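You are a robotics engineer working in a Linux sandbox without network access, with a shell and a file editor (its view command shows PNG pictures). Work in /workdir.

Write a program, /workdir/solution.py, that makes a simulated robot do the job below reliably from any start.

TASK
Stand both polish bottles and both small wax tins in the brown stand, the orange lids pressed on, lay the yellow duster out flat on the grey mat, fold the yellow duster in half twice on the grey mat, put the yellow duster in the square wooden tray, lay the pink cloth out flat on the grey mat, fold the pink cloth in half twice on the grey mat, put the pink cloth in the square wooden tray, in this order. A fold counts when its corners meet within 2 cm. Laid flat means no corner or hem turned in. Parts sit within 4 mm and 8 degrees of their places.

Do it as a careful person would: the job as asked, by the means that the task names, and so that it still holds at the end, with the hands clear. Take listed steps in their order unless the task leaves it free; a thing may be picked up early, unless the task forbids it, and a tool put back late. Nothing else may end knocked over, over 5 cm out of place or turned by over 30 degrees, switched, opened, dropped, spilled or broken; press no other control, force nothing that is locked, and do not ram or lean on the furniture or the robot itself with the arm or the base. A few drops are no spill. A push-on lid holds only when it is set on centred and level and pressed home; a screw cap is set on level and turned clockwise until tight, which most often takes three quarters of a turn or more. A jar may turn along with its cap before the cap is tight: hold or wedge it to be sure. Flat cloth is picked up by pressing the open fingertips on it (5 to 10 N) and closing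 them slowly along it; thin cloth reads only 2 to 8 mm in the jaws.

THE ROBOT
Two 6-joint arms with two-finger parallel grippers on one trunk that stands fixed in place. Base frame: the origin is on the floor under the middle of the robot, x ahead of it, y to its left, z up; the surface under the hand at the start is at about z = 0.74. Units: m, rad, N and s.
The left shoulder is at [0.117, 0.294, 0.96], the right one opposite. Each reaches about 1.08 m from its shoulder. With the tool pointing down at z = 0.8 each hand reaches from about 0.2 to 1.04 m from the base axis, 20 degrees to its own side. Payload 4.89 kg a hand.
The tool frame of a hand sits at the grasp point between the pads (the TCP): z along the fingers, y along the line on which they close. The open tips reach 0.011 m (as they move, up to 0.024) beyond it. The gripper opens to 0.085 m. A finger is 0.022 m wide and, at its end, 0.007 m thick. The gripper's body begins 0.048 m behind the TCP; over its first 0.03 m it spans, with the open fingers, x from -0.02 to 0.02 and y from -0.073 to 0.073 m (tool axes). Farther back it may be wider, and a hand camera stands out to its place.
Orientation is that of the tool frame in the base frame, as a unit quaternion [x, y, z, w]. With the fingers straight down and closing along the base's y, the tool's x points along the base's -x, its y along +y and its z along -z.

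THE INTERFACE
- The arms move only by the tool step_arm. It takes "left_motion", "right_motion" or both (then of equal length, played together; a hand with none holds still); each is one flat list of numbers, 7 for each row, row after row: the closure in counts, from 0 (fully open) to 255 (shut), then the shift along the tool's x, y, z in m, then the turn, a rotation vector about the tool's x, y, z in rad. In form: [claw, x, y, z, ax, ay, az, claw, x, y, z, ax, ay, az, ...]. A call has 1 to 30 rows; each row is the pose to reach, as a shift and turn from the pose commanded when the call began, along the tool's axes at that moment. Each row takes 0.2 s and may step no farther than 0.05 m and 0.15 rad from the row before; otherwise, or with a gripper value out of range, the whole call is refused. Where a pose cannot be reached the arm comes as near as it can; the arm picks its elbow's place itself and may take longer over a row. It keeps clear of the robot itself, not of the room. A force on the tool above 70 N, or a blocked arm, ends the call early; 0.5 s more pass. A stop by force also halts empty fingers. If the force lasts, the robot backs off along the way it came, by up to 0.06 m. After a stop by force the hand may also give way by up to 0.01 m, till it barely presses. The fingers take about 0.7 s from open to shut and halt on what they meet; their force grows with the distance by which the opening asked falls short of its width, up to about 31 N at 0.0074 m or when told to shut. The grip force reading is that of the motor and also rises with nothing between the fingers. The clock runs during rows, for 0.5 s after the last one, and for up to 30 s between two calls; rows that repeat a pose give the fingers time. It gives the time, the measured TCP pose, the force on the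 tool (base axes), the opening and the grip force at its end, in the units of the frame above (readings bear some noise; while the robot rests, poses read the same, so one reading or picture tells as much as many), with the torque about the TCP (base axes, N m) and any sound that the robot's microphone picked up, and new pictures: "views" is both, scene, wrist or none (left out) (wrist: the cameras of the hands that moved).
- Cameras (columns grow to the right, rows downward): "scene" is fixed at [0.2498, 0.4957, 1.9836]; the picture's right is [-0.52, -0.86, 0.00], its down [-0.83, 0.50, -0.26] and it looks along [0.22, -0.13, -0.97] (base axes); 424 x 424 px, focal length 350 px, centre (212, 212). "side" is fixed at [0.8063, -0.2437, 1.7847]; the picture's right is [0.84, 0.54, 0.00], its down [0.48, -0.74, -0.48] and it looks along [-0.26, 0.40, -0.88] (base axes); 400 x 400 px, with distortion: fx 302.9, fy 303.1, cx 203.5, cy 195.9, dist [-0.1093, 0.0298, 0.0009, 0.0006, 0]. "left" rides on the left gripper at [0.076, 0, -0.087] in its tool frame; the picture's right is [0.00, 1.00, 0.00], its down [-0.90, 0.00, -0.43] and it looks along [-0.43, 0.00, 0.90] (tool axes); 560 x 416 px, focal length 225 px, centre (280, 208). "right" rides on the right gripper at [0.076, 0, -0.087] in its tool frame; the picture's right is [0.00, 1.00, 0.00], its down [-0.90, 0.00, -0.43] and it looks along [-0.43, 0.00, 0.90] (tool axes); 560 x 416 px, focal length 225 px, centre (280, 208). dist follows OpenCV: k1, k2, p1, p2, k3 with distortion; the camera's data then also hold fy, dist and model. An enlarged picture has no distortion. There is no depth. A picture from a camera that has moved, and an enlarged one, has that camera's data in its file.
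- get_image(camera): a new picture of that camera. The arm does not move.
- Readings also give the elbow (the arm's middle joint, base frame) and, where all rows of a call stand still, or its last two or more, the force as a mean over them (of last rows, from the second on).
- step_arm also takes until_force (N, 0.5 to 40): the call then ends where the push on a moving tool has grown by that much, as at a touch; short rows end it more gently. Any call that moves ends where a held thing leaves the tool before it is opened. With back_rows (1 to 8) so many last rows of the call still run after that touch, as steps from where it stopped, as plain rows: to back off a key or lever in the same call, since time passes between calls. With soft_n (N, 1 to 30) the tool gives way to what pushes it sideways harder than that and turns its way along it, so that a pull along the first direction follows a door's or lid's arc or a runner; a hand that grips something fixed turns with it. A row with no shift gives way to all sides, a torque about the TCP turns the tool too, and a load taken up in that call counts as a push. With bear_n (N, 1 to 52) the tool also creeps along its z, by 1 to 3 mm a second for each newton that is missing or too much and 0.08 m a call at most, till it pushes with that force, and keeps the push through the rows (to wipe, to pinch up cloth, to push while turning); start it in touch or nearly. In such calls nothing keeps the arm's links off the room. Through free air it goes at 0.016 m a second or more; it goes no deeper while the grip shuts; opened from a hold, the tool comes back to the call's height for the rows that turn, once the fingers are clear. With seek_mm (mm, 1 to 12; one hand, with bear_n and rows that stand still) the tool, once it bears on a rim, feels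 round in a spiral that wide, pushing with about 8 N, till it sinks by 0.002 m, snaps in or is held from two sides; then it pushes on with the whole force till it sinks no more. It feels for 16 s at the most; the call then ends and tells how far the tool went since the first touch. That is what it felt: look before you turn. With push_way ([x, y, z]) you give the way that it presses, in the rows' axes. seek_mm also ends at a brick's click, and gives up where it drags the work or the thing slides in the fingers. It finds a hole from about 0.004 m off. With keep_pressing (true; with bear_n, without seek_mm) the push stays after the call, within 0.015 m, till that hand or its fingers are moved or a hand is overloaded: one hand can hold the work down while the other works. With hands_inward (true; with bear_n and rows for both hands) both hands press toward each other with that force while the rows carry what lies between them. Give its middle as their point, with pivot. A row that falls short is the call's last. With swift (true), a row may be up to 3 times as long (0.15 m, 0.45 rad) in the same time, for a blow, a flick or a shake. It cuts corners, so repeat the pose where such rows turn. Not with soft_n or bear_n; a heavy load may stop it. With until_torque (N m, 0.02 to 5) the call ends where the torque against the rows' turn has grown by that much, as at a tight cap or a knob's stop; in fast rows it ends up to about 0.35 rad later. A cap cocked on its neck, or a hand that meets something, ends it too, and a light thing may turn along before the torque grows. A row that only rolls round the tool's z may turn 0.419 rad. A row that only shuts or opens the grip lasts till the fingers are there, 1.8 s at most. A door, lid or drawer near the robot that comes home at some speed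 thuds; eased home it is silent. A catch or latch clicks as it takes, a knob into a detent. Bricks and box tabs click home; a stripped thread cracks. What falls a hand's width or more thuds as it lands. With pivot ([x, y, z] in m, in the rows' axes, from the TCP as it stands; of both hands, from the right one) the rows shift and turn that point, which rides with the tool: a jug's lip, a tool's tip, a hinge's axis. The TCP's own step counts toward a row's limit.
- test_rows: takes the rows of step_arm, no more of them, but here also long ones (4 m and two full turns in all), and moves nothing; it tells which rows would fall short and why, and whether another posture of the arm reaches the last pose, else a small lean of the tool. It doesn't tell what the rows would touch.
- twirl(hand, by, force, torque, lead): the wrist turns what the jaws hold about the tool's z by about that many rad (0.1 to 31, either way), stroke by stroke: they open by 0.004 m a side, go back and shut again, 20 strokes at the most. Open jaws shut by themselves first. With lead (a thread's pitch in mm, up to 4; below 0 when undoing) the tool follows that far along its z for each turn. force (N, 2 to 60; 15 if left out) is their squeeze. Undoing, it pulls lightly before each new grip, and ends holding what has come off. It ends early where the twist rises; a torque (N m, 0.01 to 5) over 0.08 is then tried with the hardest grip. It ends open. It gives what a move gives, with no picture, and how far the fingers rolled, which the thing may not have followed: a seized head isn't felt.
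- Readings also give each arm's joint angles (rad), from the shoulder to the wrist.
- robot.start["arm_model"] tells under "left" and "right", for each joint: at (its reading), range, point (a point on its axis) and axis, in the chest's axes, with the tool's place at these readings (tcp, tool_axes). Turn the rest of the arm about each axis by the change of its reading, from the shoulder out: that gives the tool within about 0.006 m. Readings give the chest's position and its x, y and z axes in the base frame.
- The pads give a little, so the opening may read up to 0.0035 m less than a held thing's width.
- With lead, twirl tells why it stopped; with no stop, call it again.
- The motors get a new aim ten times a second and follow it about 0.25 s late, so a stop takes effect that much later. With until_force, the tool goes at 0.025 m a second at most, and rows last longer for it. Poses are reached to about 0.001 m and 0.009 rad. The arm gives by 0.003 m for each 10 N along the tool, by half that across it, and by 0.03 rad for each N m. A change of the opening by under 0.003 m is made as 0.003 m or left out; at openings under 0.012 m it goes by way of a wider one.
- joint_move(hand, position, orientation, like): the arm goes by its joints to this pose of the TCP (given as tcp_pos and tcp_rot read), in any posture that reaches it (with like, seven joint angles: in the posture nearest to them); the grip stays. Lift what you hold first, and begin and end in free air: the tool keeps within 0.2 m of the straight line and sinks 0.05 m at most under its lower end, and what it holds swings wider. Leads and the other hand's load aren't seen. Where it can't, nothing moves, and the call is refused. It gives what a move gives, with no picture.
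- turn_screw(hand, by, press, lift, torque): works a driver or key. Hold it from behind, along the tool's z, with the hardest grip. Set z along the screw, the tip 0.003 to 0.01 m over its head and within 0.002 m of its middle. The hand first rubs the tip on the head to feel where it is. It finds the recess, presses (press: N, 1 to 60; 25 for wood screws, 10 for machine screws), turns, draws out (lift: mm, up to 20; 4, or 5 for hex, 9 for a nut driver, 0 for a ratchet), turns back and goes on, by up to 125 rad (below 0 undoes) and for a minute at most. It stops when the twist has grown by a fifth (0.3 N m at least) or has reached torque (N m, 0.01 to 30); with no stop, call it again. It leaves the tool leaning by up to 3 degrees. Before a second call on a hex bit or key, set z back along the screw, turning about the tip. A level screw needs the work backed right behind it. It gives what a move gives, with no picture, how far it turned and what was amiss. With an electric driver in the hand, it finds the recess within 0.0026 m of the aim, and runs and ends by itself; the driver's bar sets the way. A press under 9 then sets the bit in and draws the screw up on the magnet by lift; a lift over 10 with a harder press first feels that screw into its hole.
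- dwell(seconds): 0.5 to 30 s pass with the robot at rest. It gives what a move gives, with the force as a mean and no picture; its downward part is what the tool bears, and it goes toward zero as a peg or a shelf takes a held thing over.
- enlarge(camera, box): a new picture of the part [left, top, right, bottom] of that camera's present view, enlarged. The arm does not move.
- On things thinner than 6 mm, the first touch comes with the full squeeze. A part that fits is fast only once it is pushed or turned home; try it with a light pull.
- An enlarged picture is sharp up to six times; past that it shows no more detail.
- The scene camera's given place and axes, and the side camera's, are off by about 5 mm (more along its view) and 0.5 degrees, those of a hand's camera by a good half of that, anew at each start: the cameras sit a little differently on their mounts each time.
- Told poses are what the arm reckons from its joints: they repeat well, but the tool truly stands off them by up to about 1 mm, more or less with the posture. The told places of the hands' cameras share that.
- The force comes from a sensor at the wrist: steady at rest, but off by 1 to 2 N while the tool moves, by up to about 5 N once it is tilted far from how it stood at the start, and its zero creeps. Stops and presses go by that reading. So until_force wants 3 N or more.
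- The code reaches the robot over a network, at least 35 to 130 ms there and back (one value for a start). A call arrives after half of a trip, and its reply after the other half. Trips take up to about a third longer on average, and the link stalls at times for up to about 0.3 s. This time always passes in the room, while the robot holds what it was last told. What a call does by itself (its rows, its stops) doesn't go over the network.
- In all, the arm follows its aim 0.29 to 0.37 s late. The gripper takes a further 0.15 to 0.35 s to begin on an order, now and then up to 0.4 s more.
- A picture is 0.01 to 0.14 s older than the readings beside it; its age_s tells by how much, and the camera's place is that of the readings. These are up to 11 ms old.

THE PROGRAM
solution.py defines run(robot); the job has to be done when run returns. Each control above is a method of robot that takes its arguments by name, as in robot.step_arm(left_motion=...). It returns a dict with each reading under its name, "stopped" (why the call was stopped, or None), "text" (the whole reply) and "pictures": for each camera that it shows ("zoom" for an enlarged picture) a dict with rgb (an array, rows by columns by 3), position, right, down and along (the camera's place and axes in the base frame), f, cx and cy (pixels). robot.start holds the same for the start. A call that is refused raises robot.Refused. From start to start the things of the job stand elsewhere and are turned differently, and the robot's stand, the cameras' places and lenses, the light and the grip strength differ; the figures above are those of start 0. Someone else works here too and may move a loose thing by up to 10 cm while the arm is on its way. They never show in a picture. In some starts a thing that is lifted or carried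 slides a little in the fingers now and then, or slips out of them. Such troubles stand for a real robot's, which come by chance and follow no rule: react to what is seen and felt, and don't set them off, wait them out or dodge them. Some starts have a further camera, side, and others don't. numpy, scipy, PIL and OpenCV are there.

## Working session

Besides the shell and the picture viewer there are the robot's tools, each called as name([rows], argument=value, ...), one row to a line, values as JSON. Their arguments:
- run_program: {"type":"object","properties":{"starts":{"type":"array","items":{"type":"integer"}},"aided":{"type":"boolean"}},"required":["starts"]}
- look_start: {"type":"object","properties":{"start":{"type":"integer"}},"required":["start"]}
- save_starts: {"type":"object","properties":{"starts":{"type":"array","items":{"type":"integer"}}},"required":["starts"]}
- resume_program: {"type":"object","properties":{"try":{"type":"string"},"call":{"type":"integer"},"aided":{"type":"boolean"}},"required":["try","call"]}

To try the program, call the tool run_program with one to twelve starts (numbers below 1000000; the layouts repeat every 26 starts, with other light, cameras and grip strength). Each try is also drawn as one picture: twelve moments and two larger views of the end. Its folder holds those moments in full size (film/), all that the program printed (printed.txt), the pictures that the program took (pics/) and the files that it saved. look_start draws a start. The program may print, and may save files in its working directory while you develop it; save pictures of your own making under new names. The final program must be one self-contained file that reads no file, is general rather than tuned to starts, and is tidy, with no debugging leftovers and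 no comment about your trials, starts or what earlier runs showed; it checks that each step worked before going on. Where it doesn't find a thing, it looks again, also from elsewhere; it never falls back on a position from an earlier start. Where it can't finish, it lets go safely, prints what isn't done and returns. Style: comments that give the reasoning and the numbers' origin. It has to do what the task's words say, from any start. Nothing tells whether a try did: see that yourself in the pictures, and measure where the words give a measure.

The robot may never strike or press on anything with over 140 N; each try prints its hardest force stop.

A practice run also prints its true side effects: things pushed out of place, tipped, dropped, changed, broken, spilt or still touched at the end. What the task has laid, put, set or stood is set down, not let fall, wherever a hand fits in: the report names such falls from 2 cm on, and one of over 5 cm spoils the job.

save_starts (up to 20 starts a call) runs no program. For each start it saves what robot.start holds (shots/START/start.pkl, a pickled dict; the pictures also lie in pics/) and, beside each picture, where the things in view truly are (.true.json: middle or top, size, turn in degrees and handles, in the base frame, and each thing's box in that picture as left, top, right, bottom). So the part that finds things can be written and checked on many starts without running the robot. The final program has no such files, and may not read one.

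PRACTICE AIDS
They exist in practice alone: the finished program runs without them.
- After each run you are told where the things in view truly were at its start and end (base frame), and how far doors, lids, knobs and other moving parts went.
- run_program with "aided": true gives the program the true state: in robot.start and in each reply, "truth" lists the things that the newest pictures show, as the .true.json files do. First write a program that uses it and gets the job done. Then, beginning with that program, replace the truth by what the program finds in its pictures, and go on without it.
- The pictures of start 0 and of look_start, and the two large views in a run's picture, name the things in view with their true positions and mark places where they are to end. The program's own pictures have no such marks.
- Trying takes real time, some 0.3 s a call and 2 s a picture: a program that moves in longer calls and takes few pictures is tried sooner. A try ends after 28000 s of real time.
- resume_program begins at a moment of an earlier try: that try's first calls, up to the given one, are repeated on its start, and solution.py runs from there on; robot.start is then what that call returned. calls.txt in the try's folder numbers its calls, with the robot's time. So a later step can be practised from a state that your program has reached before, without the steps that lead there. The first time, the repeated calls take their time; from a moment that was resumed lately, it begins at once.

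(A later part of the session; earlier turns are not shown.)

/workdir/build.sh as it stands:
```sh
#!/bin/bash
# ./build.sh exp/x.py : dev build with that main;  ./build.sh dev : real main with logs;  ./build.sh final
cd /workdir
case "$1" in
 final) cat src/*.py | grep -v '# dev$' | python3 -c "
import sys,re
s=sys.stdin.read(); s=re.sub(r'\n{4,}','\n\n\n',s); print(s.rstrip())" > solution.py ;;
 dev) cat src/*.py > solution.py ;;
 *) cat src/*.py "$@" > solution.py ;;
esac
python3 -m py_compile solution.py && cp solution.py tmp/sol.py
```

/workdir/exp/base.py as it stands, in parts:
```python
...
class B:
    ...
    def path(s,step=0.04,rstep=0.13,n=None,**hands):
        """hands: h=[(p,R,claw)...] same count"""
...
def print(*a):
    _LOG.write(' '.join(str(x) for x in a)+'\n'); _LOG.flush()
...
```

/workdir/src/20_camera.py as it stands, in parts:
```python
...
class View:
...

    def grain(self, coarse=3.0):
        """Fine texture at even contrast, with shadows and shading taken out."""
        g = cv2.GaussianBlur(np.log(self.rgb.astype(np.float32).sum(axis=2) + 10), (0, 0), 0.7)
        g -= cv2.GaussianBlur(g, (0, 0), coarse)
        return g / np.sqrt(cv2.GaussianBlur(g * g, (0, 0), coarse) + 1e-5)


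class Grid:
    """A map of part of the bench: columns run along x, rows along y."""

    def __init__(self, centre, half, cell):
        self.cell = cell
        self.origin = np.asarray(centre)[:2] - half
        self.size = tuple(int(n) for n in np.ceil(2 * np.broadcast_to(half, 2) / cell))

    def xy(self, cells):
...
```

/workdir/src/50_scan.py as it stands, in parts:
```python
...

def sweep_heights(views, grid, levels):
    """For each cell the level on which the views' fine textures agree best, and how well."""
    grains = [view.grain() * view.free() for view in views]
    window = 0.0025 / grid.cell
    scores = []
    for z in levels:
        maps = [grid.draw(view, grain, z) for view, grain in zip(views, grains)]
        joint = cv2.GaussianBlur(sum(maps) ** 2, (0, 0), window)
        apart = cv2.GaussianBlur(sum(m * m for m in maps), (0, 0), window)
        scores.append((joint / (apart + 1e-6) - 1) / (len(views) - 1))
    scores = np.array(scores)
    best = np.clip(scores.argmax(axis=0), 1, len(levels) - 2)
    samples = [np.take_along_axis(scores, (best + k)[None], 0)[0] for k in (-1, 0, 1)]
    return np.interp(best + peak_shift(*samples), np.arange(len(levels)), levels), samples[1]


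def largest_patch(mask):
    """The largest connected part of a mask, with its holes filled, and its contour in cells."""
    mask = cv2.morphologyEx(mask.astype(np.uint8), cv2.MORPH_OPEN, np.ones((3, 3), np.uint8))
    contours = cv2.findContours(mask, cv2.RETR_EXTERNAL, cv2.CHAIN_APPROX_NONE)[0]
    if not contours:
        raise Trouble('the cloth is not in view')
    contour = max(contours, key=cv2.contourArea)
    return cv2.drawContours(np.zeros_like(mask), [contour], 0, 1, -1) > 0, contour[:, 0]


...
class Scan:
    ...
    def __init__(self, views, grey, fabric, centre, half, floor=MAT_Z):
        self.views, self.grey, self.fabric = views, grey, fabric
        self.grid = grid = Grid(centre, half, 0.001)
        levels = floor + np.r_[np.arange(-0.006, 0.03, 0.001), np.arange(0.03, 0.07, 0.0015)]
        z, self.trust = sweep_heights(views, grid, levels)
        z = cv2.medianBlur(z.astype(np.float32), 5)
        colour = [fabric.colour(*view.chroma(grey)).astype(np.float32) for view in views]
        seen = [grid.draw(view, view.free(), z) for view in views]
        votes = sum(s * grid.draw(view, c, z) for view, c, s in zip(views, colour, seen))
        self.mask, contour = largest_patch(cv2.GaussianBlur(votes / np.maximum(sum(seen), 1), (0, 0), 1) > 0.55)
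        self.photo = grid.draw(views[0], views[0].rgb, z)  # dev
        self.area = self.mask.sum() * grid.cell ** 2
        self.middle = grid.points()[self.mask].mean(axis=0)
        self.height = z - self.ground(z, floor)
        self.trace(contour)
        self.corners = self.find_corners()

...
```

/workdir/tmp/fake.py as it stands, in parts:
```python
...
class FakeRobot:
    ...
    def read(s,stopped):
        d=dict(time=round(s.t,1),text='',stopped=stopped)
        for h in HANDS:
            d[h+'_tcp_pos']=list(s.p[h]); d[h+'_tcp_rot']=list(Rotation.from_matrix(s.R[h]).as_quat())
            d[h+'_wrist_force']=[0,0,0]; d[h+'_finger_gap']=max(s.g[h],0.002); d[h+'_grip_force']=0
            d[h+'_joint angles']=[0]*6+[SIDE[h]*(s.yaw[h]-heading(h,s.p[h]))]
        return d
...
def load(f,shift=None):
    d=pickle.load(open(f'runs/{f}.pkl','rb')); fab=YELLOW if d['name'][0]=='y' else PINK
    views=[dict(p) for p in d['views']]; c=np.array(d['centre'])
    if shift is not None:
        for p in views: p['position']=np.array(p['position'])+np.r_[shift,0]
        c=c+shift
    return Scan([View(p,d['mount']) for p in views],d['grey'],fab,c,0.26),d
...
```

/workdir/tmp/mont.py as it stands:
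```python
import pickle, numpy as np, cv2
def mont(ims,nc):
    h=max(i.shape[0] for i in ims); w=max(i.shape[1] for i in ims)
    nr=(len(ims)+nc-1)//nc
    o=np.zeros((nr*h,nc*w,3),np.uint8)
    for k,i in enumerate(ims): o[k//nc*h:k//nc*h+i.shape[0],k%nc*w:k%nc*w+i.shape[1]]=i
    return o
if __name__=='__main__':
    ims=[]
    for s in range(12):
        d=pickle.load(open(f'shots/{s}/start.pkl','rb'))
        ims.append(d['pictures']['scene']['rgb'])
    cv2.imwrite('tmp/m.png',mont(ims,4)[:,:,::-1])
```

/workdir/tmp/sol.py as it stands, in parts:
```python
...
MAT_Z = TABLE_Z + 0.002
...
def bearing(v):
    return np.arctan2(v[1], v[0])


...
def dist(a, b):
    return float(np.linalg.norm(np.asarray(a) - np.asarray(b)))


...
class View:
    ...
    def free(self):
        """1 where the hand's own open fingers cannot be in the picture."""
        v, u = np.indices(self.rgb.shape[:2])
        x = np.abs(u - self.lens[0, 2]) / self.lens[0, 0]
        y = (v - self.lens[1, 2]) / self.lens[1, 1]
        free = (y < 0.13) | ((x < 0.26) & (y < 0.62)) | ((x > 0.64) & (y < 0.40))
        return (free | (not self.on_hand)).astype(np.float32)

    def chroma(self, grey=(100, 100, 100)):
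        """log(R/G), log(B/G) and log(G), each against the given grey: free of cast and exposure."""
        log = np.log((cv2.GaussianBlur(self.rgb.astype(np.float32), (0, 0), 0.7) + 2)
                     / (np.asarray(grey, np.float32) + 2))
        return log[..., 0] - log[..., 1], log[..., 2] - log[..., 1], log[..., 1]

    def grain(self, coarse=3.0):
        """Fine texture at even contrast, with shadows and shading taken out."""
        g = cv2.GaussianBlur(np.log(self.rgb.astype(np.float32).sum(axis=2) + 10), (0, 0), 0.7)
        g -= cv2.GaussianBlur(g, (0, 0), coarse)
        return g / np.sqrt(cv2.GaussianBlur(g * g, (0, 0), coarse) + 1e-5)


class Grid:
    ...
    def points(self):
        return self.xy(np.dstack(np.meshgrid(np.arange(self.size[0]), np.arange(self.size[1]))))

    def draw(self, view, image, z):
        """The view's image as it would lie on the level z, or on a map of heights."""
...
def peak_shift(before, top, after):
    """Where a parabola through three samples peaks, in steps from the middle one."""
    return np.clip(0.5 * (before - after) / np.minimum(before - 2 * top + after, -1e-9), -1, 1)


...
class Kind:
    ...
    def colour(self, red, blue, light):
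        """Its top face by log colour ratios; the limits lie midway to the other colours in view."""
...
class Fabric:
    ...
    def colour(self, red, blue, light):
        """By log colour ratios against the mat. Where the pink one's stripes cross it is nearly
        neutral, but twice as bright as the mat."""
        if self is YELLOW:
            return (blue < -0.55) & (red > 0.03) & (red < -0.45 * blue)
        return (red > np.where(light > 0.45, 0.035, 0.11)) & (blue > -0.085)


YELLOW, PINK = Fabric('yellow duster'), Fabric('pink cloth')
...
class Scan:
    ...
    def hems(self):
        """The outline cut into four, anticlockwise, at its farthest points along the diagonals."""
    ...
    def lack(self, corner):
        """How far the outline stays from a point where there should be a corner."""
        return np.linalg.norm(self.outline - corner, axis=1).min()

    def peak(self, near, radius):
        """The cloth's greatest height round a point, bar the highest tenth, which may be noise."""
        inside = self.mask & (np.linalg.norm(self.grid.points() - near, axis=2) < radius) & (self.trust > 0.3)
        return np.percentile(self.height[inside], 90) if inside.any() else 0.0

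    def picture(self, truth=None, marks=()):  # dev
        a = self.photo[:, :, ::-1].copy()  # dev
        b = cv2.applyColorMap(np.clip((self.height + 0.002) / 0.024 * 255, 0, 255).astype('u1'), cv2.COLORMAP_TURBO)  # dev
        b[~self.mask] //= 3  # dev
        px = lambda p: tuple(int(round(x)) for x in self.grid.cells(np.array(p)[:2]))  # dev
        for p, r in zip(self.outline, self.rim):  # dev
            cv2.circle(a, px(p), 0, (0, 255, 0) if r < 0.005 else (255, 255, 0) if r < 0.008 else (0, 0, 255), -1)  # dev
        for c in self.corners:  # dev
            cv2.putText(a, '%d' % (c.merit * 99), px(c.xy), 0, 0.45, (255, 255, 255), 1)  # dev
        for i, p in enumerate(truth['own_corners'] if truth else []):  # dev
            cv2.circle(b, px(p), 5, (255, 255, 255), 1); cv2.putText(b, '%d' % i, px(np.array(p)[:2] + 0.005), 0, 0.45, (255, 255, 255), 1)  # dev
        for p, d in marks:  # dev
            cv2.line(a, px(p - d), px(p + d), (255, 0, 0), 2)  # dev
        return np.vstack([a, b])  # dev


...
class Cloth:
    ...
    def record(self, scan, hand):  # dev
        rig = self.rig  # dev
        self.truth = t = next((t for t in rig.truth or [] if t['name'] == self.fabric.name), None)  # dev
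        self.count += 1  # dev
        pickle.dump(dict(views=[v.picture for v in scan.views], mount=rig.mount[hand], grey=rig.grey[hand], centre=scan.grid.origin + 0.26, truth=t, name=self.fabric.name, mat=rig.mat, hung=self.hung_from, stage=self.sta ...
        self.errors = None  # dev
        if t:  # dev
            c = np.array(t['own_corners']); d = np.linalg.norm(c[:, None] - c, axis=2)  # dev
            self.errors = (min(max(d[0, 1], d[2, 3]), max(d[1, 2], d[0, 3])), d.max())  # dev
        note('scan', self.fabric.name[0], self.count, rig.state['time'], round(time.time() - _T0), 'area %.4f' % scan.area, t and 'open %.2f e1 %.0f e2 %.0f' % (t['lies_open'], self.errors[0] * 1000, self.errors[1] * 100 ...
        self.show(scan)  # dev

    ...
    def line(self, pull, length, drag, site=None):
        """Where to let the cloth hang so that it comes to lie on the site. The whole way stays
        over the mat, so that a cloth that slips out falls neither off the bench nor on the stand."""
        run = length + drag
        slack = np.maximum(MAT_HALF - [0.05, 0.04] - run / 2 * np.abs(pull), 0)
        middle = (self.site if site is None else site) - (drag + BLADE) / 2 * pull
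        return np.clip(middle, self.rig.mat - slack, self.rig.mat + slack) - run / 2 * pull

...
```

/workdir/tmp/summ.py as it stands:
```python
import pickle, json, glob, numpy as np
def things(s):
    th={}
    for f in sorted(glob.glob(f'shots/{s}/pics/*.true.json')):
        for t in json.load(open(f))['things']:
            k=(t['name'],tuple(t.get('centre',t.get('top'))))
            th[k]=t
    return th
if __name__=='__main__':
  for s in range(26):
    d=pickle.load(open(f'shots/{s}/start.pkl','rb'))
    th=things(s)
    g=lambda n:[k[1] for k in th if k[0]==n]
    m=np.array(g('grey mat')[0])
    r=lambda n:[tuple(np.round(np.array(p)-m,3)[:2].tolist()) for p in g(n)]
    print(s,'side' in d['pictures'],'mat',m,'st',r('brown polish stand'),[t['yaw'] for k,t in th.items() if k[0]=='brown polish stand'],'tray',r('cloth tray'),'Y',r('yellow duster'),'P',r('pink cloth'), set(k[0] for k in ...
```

View /workdir/tmp/m.png

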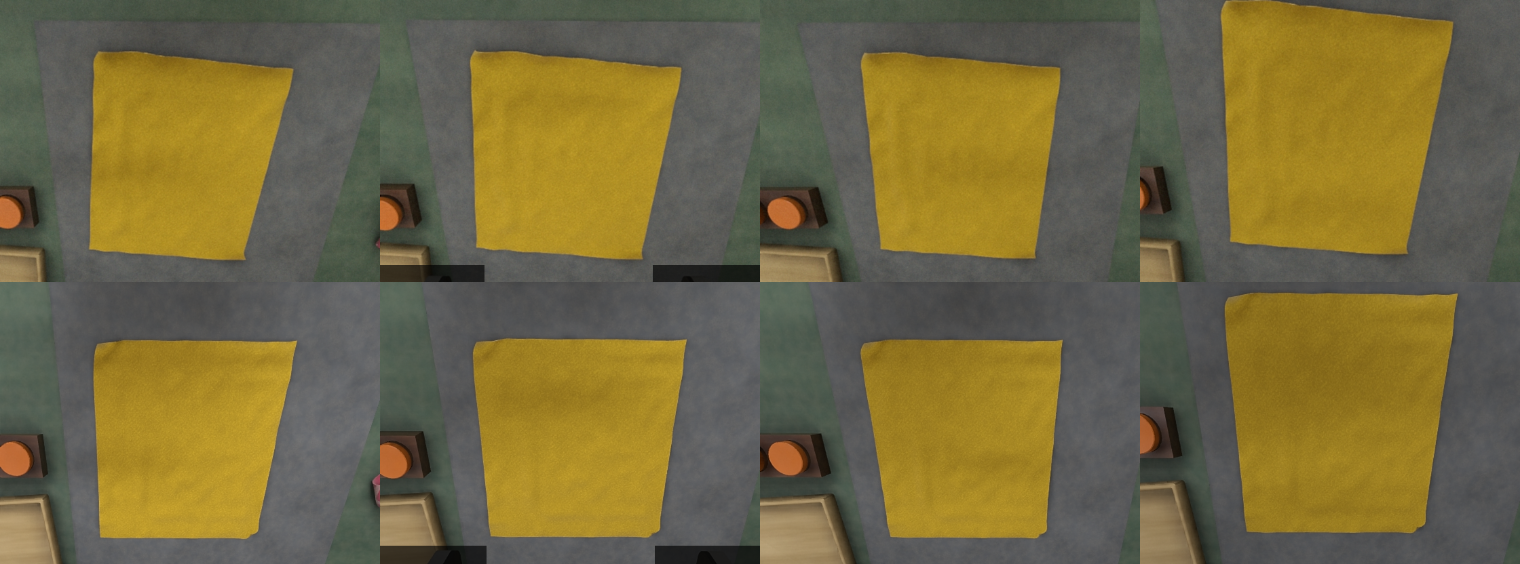

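```bash
cd /workdir; cat > tmp/t30.py <<'EOF'
import sys,pickle,time; sys.path.insert(0,'tmp')
from fake import *
from mont import mont
import sol
def grain2(view, inside, coarse=3.0):
    g = cv2.GaussianBlur(np.log(view.rgb.astype(np.float32).sum(axis=2) + 10), (0, 0), 0.7)
    out = np.zeros_like(g)
    for part in (inside, ~inside):
        w = cv2.erode(part.astype(np.uint8), np.ones((ER, ER), np.uint8)).astype(np.float32)
        blur = lambda a: cv2.GaussianBlur(a * w, (0, 0), coarse) / (cv2.GaussianBlur(w, (0, 0), coarse) + 1e-4)
        d = g - blur(g)
        out += w * d / np.sqrt(blur(d * d) + 1e-5)
    return out
def make(mode):
  def sweep(views, grid, levels):
    if mode[0]: grains=[grain2(v, FAB.colour(*v.chroma(GREY)))*v.free() for v in views]
    else: grains=[v.grain()*v.free() for v in views]
    scores=[]
    for z in levels:
        maps=[grid.draw(v,g,z) for v,g in zip(views,grains)]
        j=sum(maps)**2; a=sum(m*m for m in maps)
        s=0
        for win,wt in mode[1]:
            s=s+wt*(cv2.GaussianBlur(j,(0,0),win)/(cv2.GaussianBlur(a,(0,0),win)+0.05)-1)/(len(views)-1)
        scores.append(s)
    scores=np.array(scores)
    best=np.clip(scores.argmax(axis=0),1,len(levels)-2)
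    samples=[np.take_along_axis(scores,(best+k)[None],0)[0] for k in (-1,0,1)]
    return np.interp(best+peak_shift(*samples),np.arange(len(levels)),levels),samples[1]
  return sweep
ims=[]; ER=5
for mode in ((0,((2.5,1),)),(1,((2.5,1),)),(1,((2.5,.5),(6,.5)))):
  for f in ('024_start44/scan_y07','024_start45/scan_y04','017_start4/scan_y09','024_start44/scan_y08','024_start59/scan_y07','017_start9/scan_p10'):
    d=pickle.load(open(f'runs/{f}.pkl','rb')); FAB=YELLOW if d['name'][0]=='y' else PINK; GREY=d['grey']
    sol.sweep_heights=make(mode); t=time.time()
    s,d=load(f); im=s.picture(d['truth']); n=im.shape[1]
    ims.append(cv2.resize(im[n+60:2*n-60,60:n-60],(260,260),interpolation=cv2.INTER_AREA))
    print(f[4:],round(time.time()-t,1),'%.4f'%s.area,[round(float(np.median(h.rim))*1000,1) for h in s.hems],round(float(np.median(s.trust[s.mask])),2))
cv2.imwrite('tmp/m.png',mont(ims,6))
EOF
./build.sh dev; python3 tmp/t30.py
```

```text
start44/scan_y07 1.6 0.0914 [4.6, 5.0, 10.4, 3.6] 0.54
start45/scan_y04 1.4 0.0820 [2.7, 3.0, 7.5, 3.7] 0.61
start4/scan_y09 1.7 0.0921 [4.0, 2.4, 6.4, 9.3] 0.66
start44/scan_y08 1.4 0.0786 [4.3, 2.1, 3.9, 11.3] 0.55
start59/scan_y07 1.5 0.0233 [11.5, 11.4, 25.4, 13.9] 0.82
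start9/scan_p10 1.1 0.0911 [5.6, 4.0, 4.2, 3.3] 0.96
start44/scan_y07 1.4 0.0911 [5.0, 4.3, 3.5, 2.6] 0.53
start45/scan_y04 1.5 0.0817 [2.8, 1.7, 3.1, 2.7] 0.59
start4/scan_y09 1.7 0.0894 [2.6, 1.9, 4.0, 1.4] 0.64
start44/scan_y08 1.2 0.0779 [2.4, 1.7, 2.2, 6.8] 0.53
start59/scan_y07 1.2 0.0233 [10.6, 11.2, 25.7, 12.0] 0.8
start9/scan_p10 1.3 0.0919 [5.7, 2.9, 2.8, 3.3] 0.95
start44/scan_y07 1.5 0.0914 [3.5, 3.3, 3.1, 1.7] 0.52
start45/scan_y04 1.5 0.0820 [2.4, 2.1, 1.3, 3.1] 0.59
start4/scan_y09 1.8 0.0903 [1.7, 2.5, 1.9, 3.3] 0.63
start44/scan_y08 1.7 0.0784 [2.5, 2.0, 2.8, 6.9] 0.52
start59/scan_y07 1.7 0.0233 [10.7, 11.2, 25.5, 12.8] 0.78
start9/scan_p10 1.6 0.0920 [5.6, 2.5, 2.9, 3.2] 0.94
```

View /workdir/tmp/m.png

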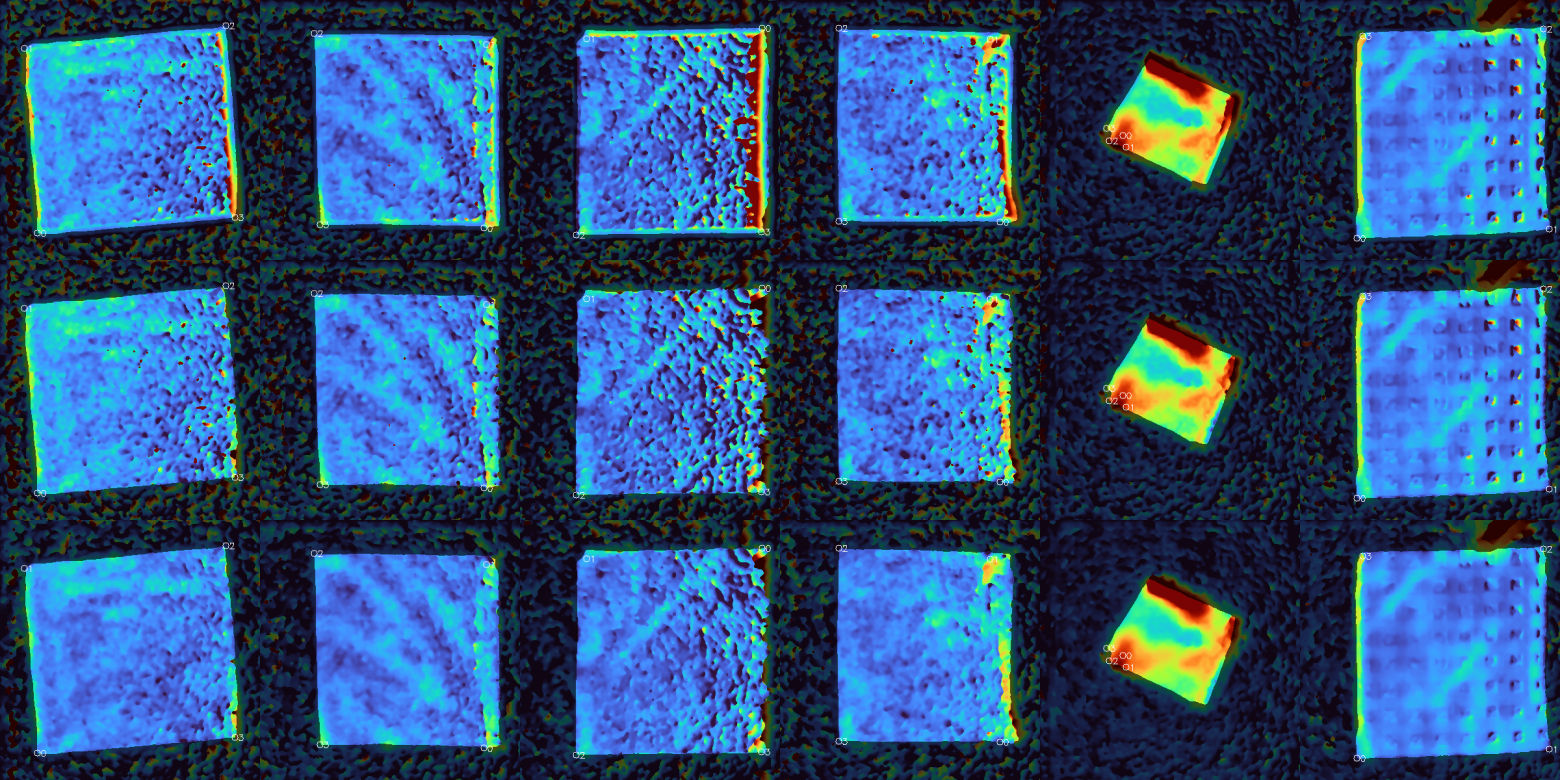

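```bash
cd /workdir; grep -n "grain(" src/*.py; python3 - <<'EOF'
import re
p='src/50_scan.py'; s=open(p).read()
a=s.index('def sweep_heights'); b=s.index('def largest_patch')
s=s[:a]+'''def sweep_heights(views, cloths, grid, levels):
    """For each cell the level on which the views' fine textures agree best, and how well.

    The cloth's edge and its shadow would drown the weave, so the texture is taken apart from them.
    """
    grains = [(view.grain(cloth) + view.grain(~cloth)) * view.free() for view, cloth in zip(views, cloths)]
    scores = []
    for z in levels:
        maps = [grid.draw(view, grain, z) for view, grain in zip(views, grains)]
        joint, apart = sum(maps) ** 2, sum(m * m for m in maps)
        ratios = [cv2.GaussianBlur(joint, (0, 0), window) / (cv2.GaussianBlur(apart, (0, 0), window) + 0.05)
                  for window in np.array([0.0025, 0.006]) / grid.cell]
        scores.append((sum(ratios) / 2 - 1) / (len(views) - 1))
    scores = np.array(scores)
    best = np.clip(scores.argmax(axis=0), 1, len(levels) - 2)
    samples = [np.take_along_axis(scores, (best + k)[None], 0)[0] for k in (-1, 0, 1)]
    return np.interp(best + peak_shift(*samples), np.arange(len(levels)), levels), samples[1]


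'''+s[b:]
s=s.replace('''        z, self.trust = sweep_heights(views, grid, levels)
        z = cv2.medianBlur(z.astype(np.float32), 5)
        colour = [fabric.colour(*view.chroma(grey)).astype(np.float32) for view in views]
        seen = [grid.draw(view, view.free(), z) for view in views]
        votes = sum(s * grid.draw(view, c, z) for view, c, s in zip(views, colour, seen))
''','''        cloths = [cv2.morphologyEx(fabric.colour(*view.chroma(grey)).astype(np.uint8), cv2.MORPH_CLOSE,
                                   np.ones((3, 3), np.uint8)) > 0 for view in views]
        z, self.trust = sweep_heights(views, cloths, grid, levels)
        z = cv2.medianBlur(z.astype(np.float32), 5)
        seen = [grid.draw(view, view.free(), z) for view in views]
        votes = sum(s * grid.draw(view, np.float32(cloth), z) for view, cloth, s in zip(views, cloths, seen))
''')
open(p,'w').write(s)
p='src/20_camera.py'; s=open(p).read()
a=s.index('    def grain('); b=s.index('class Grid')
s=s[:a]+'''    def grain(self, part=None, coarse=3.0):
        """Fine texture at even contrast, with shadows and shading taken out; only within part, if given."""
        g = cv2.GaussianBlur(np.log(self.rgb.astype(np.float32).sum(axis=2) + 10), (0, 0), 0.7)
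        weight = np.ones_like(g) if part is None else cv2.erode(np.float32(part), np.ones((5, 5), np.uint8))

        def mean(image):
            return cv2.GaussianBlur(image * weight, (0, 0), coarse) / (cv2.GaussianBlur(weight, (0, 0), coarse) + 1e-6)

        g -= mean(g)
        return weight * g / np.sqrt(mean(g * g) + 1e-5)


'''+s[b:]
open(p,'w').write(s)
EOF
grep -n "grain(" src/*.py; ./build.sh dev
cat > tmp/t31.py <<'EOF'
import sys,pickle,time,re; sys.path.insert(0,'tmp')
from fake import *
import cv2; cv2.setNumThreads(1)
fs=[]
for d in sorted(glob.glob('runs/024_*')+glob.glob('runs/017_*')):
    for l in open(d+'/log.txt'):
        m=re.search(r'open (\S+)',l); w=l.split()
        if l.startswith('scan') and m and float(m[1])>=0.74: fs.append('%s/scan_%s%02d'%(d[5:],w[1],int(w[2])))
fs=fs[int(sys.argv[1])::2]; out={}
for f in fs:
    try: s,d=load(f)
    except Exception as e: print(f,e); continue
    s.hems; s.views=None; s.fabric=None; s.photo=cv2.imencode('.jpg',s.photo)[1]; s.height=s.height.astype(np.float16); s.trust=s.trust.astype(np.float16)
    out[f]=(s,d['truth'],d['hung'],d['mat'])
pickle.dump(out,open(f'tmp/flat{sys.argv[1]}.pkl','wb')); print(len(out))
EOF
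(python3 tmp/t31.py 0 & python3 tmp/t31.py 1; wait)
```

```text
src/20_camera.py:55:    def grain(self, coarse=3.0):
src/20_camera.py:144:    maps = [grid.draw(v, v.grain(6.0), MAT_Z) for v in views]
src/50_scan.py:25:    grains = [view.grain() * view.free() for view in views]
src/20_camera.py:55:    def grain(self, part=None, coarse=3.0):
src/20_camera.py:149:    maps = [grid.draw(v, v.grain(6.0), MAT_Z) for v in views]
src/50_scan.py:28:    grains = [(view.grain(cloth) + view.grain(~cloth)) * view.free() for view, cloth in zip(views, cloths)]
134
133
```

```bash
cd /workdir; sed -i 's/v.grain(6.0)/v.grain(coarse=6.0)/' src/20_camera.py; ./build.sh dev; cat > tmp/t32.py <<'EOF'
import sys,pickle; sys.path.insert(0,'tmp')
from sol import *
D={}
for k in (0,1): D.update(pickle.load(open(f'tmp/flat{k}.pkl','rb')))
H=[];C=[]
def band(s,h,lo,hi):
    n=len(h.points); pts=h.points[n//6:-(n//6)]
    return np.median([np.mean([s.grid.read(s.height,pts+d*h.inward)],axis=0) for d in np.arange(lo,hi,0.002)],axis=0).astype(float)
for f,(s,t,hung,mat) in sorted(D.items()):
    c=np.array(t['own_corners']); hems=s.hems
    sq=max(abs(hems[k].along@hems[k-1].along) for k in range(4))
    if sq>0.2: continue
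    idx=[int(np.argmin([dist(p[:2],h.ends[0]) for p in c])) for h in hems]
    if len(set(idx))<4: continue
    for k,h in enumerate(hems):
        a,b=c[idx[k]],c[idx[(k+1)%4]]
        ins=[(p[:2]-h.line[0])@h.inward for p in (a,b)]
        # true depth along the adjacent sides
        nominal=0.316 if {idx[k],idx[(k+1)%4]} in ({0,1},{2,3}) else 0.293
        depth=(hems[k-1].length+hems[(k+1)%4].length)/2
        H.append((f,k,min(ins),nominal-depth,np.median(band(s,h,0.003,0.012)),np.median(band(s,h,0.012,0.024)),np.median(band(s,h,0.028,0.04)),(a[2]+b[2])/2-MAT_Z,t['lies_open']))
        C.append((f,k,dist(a[:2],h.ends[0]),a[2]-MAT_Z,s.lack(h.ends[0]),float(s.peak(h.ends[0],0.035)),t['lies_open']))
pickle.dump((H,C),open('tmp/hc.pkl','wb'))
import matplotlib; matplotlib.use('Agg'); import matplotlib.pyplot as plt
H=np.array([h[2:] for h in H]); C=np.array([c[2:] for c in C]); fig,ax=plt.subplots(1,4,figsize=(16,4.2))
col=np.where(H[:,0]>0.012,'r',np.where(H[:,5]>0.009,'g','b'))
ax[0].scatter(H[:,2]*1e3,H[:,3]*1e3,c=col,s=6); ax[0].set_xlabel('band 3-12'); ax[0].set_ylabel('12-24')
ax[1].scatter(H[:,3]*1e3,H[:,4]*1e3,c=col,s=6); ax[1].set_xlabel('band 12-24'); ax[1].set_ylabel('28-40')
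ax[2].scatter(H[:,3]*1e3,H[:,1]*1e3,c=col,s=6); ax[2].set_xlabel('band 12-24'); ax[2].set_ylabel('deficit')
m=C[:,4]>=0.95; sc=ax[3].scatter(C[m,2]*1e3,C[m,0]*1e3,c=C[m,1]*1e3,s=10,cmap='turbo'); ax[3].set_xlabel('lack'); ax[3].set_ylabel('true off'); plt.colorbar(sc)
for a in ax: a.grid()
plt.tight_layout(); plt.savefig('tmp/m.png',dpi=95); print(len(H)/4)
EOF
python3 tmp/t32.py
```

```text
Traceback (most recent call last):
  File "/workdir/tmp/t32.py", line 24, in <module>
    import matplotlib; matplotlib.use('Agg'); import matplotlib.pyplot as plt
    ^^^^^^^^^^^^^^^^^
ModuleNotFoundError: No module named 'matplotlib'
```

View /workdir/tmp/m.png

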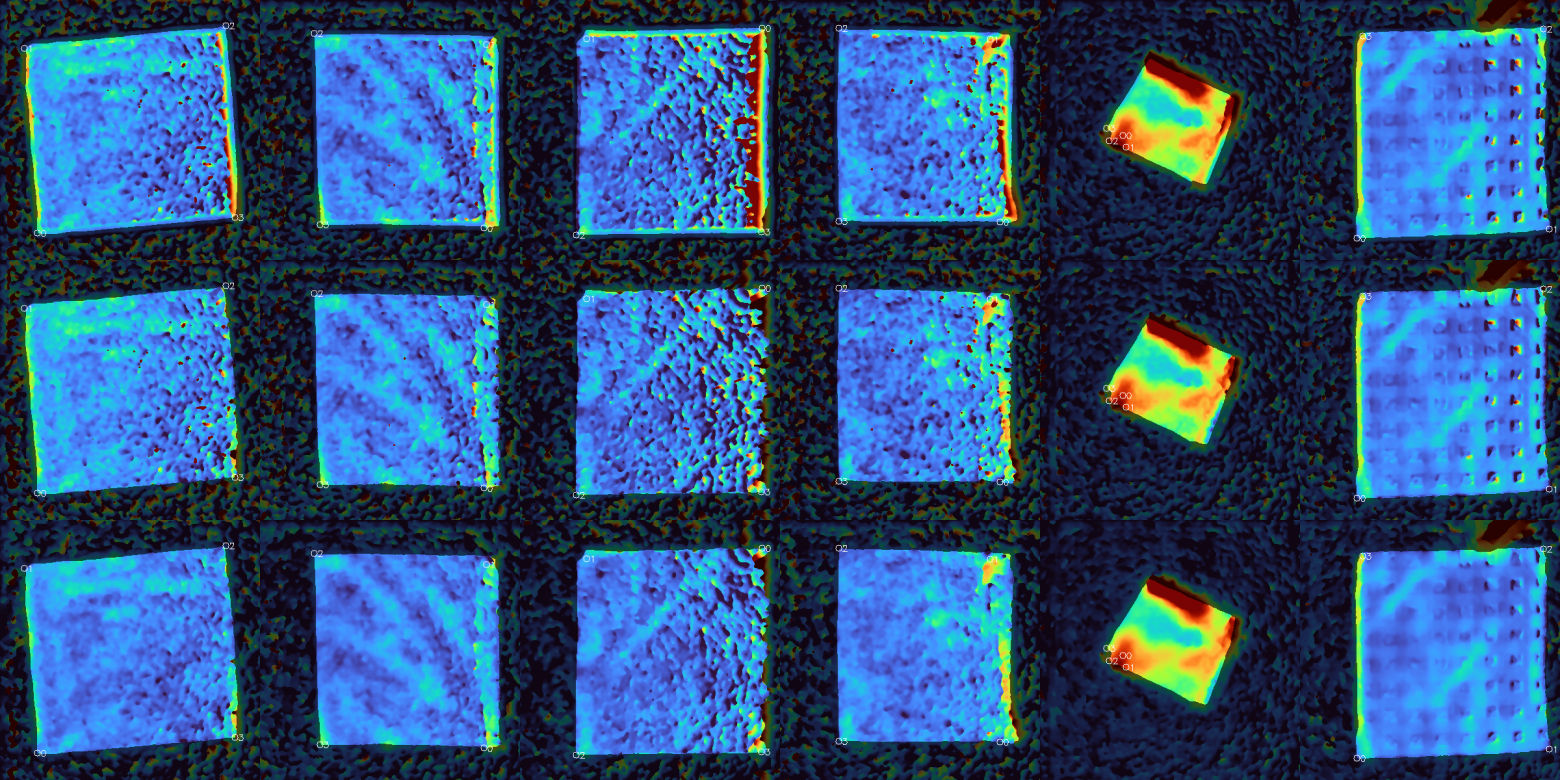

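```bash
cd /workdir; cat > tmp/plot.py <<'EOF'
import cv2,numpy as np
COL=dict(r=(0,0,230),g=(0,160,0),b=(230,80,0),k=(0,0,0),m=(200,0,200),o=(0,150,255))
def scatter(x,y,c,xl,yl,xr,yr,n=340,labels=None):
    im=np.full((n,n,3),255,'u1'); P=lambda a,b:(int(25+(np.clip(a,*xr)-xr[0])/(xr[1]-xr[0])*(n-32)),int(n-22-(np.clip(b,*yr)-yr[0])/(yr[1]-yr[0])*(n-40)))
    for r,ax in ((xr,0),(yr,1)):
        st=next(s for s in (1,2,5,10,20,50,100) if (r[1]-r[0])/s<=9)
        for v in np.arange(np.ceil(r[0]/st)*st,r[1]+1e-9,st):
            a,b=(P(v,yr[0]),P(v,yr[1])) if ax==0 else (P(xr[0],v),P(xr[1],v)); cv2.line(im,a,b,(215,)*3,1)
            cv2.putText(im,'%g'%v,(a[0]-6,n-8) if ax==0 else (1,a[1]+3),0,0.33,(0,0,0),1)
    for i,(a,b,k) in enumerate(zip(x,y,np.broadcast_to(c,len(x)))):
        cv2.circle(im,P(a,b),2,COL[k],-1)
        if labels is not None: cv2.putText(im,str(labels[i]),P(a,b),0,0.3,COL[k],1)
    cv2.putText(im,f'x {xl} | y {yl}',(28,12),0,0.42,(0,0,0),1); return im
EOF
python3 - <<'EOF'
import sys,pickle; sys.path.insert(0,'tmp')
from plot import *
H,C=pickle.load(open('tmp/hc.pkl','rb'))
H=np.array([h[2:] for h in H])*1e3; C=np.array([c[2:] for c in C])*1e3
col=np.where(H[:,0]>12,np.where(H[:,5]>3.5,'r','m'),np.where(H[:,5]>9,'g','b'))
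m=C[:,4]>=950; cc=np.where(C[:,1]>12,'r',np.where(C[:,1]>3,'g','b'))
cv2.imwrite('tmp/m.png',np.hstack([scatter(H[:,2],H[:,3],col,'3-12','12-24',(0,20),(0,20)),scatter(H[:,3],H[:,4],col,'12-24','28-40',(0,20),(0,16)),scatter(H[:,2],H[:,1],col,'3-12','deficit',(0,20),(-10,70)),scatter(C[m,2],C[m,0],cc[m],'lack','true off',(0,30),(0,60))]))
print(len(H)/4)
EOF
```

```text
246.0
```

View /workdir/tmp/m.png

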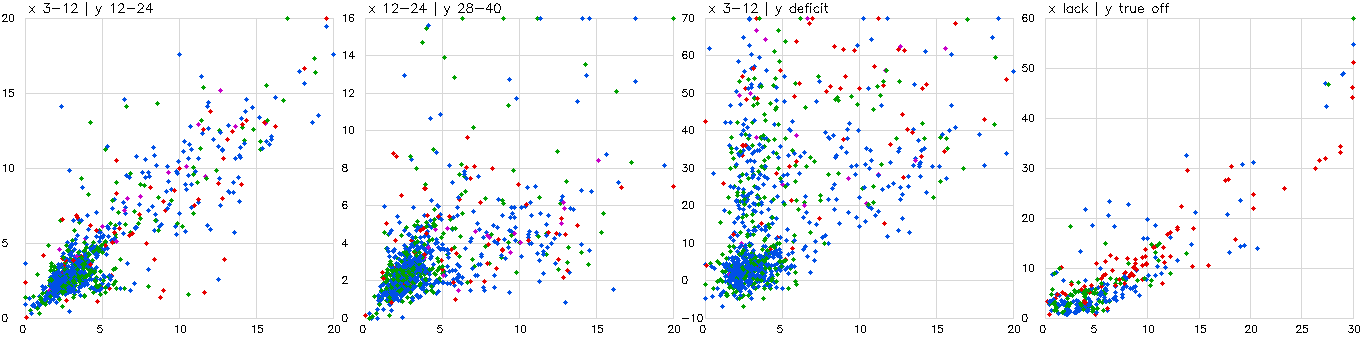

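```bash
cd /workdir; cat > tmp/t33.py <<'EOF'
import sys,pickle; sys.path.insert(0,'tmp')
sys.argv=['x','017','024']
from lay import rows
from sol import *
from mont import mont
D={}
for k in (0,1): D.update(pickle.load(open(f'tmp/flat{k}.pkl','rb')))
ims=[]
for d,a,e,b in rows:
    f=f"{d}/scan_{b['n']}"
    if not e['flip'] and f in D and (e['whole'] or a['open']<0.84):
        s,t,hung,mat=D[f]; s.photo=cv2.imdecode(s.photo,1); s.height=s.height.astype('f4')
        im=s.picture(t); n=im.shape[1]; c=65
        p,h=im[c:n-c,c:n-c],im[n+c:2*n-c,c:n-c]
        k=int(round(bearing(e['pull'])/(np.pi/2)))%4
        p,h=np.rot90(p,k),np.rot90(h,k)
        im=cv2.resize(np.vstack([p,h]),(156,312),interpolation=cv2.INTER_AREA)
        cv2.putText(im,'%s:%s %s %.2f>%.2f'%(d[9:],b['n'],'W'*e['whole'],a['open'],b['open']),(1,10),0,0.36,(255,255,255),1); ims.append(im)
print(len(ims)); cv2.imwrite('tmp/m.png',mont(ims[:30],10))
EOF
python3 tmp/t33.py
```

```text
38
```

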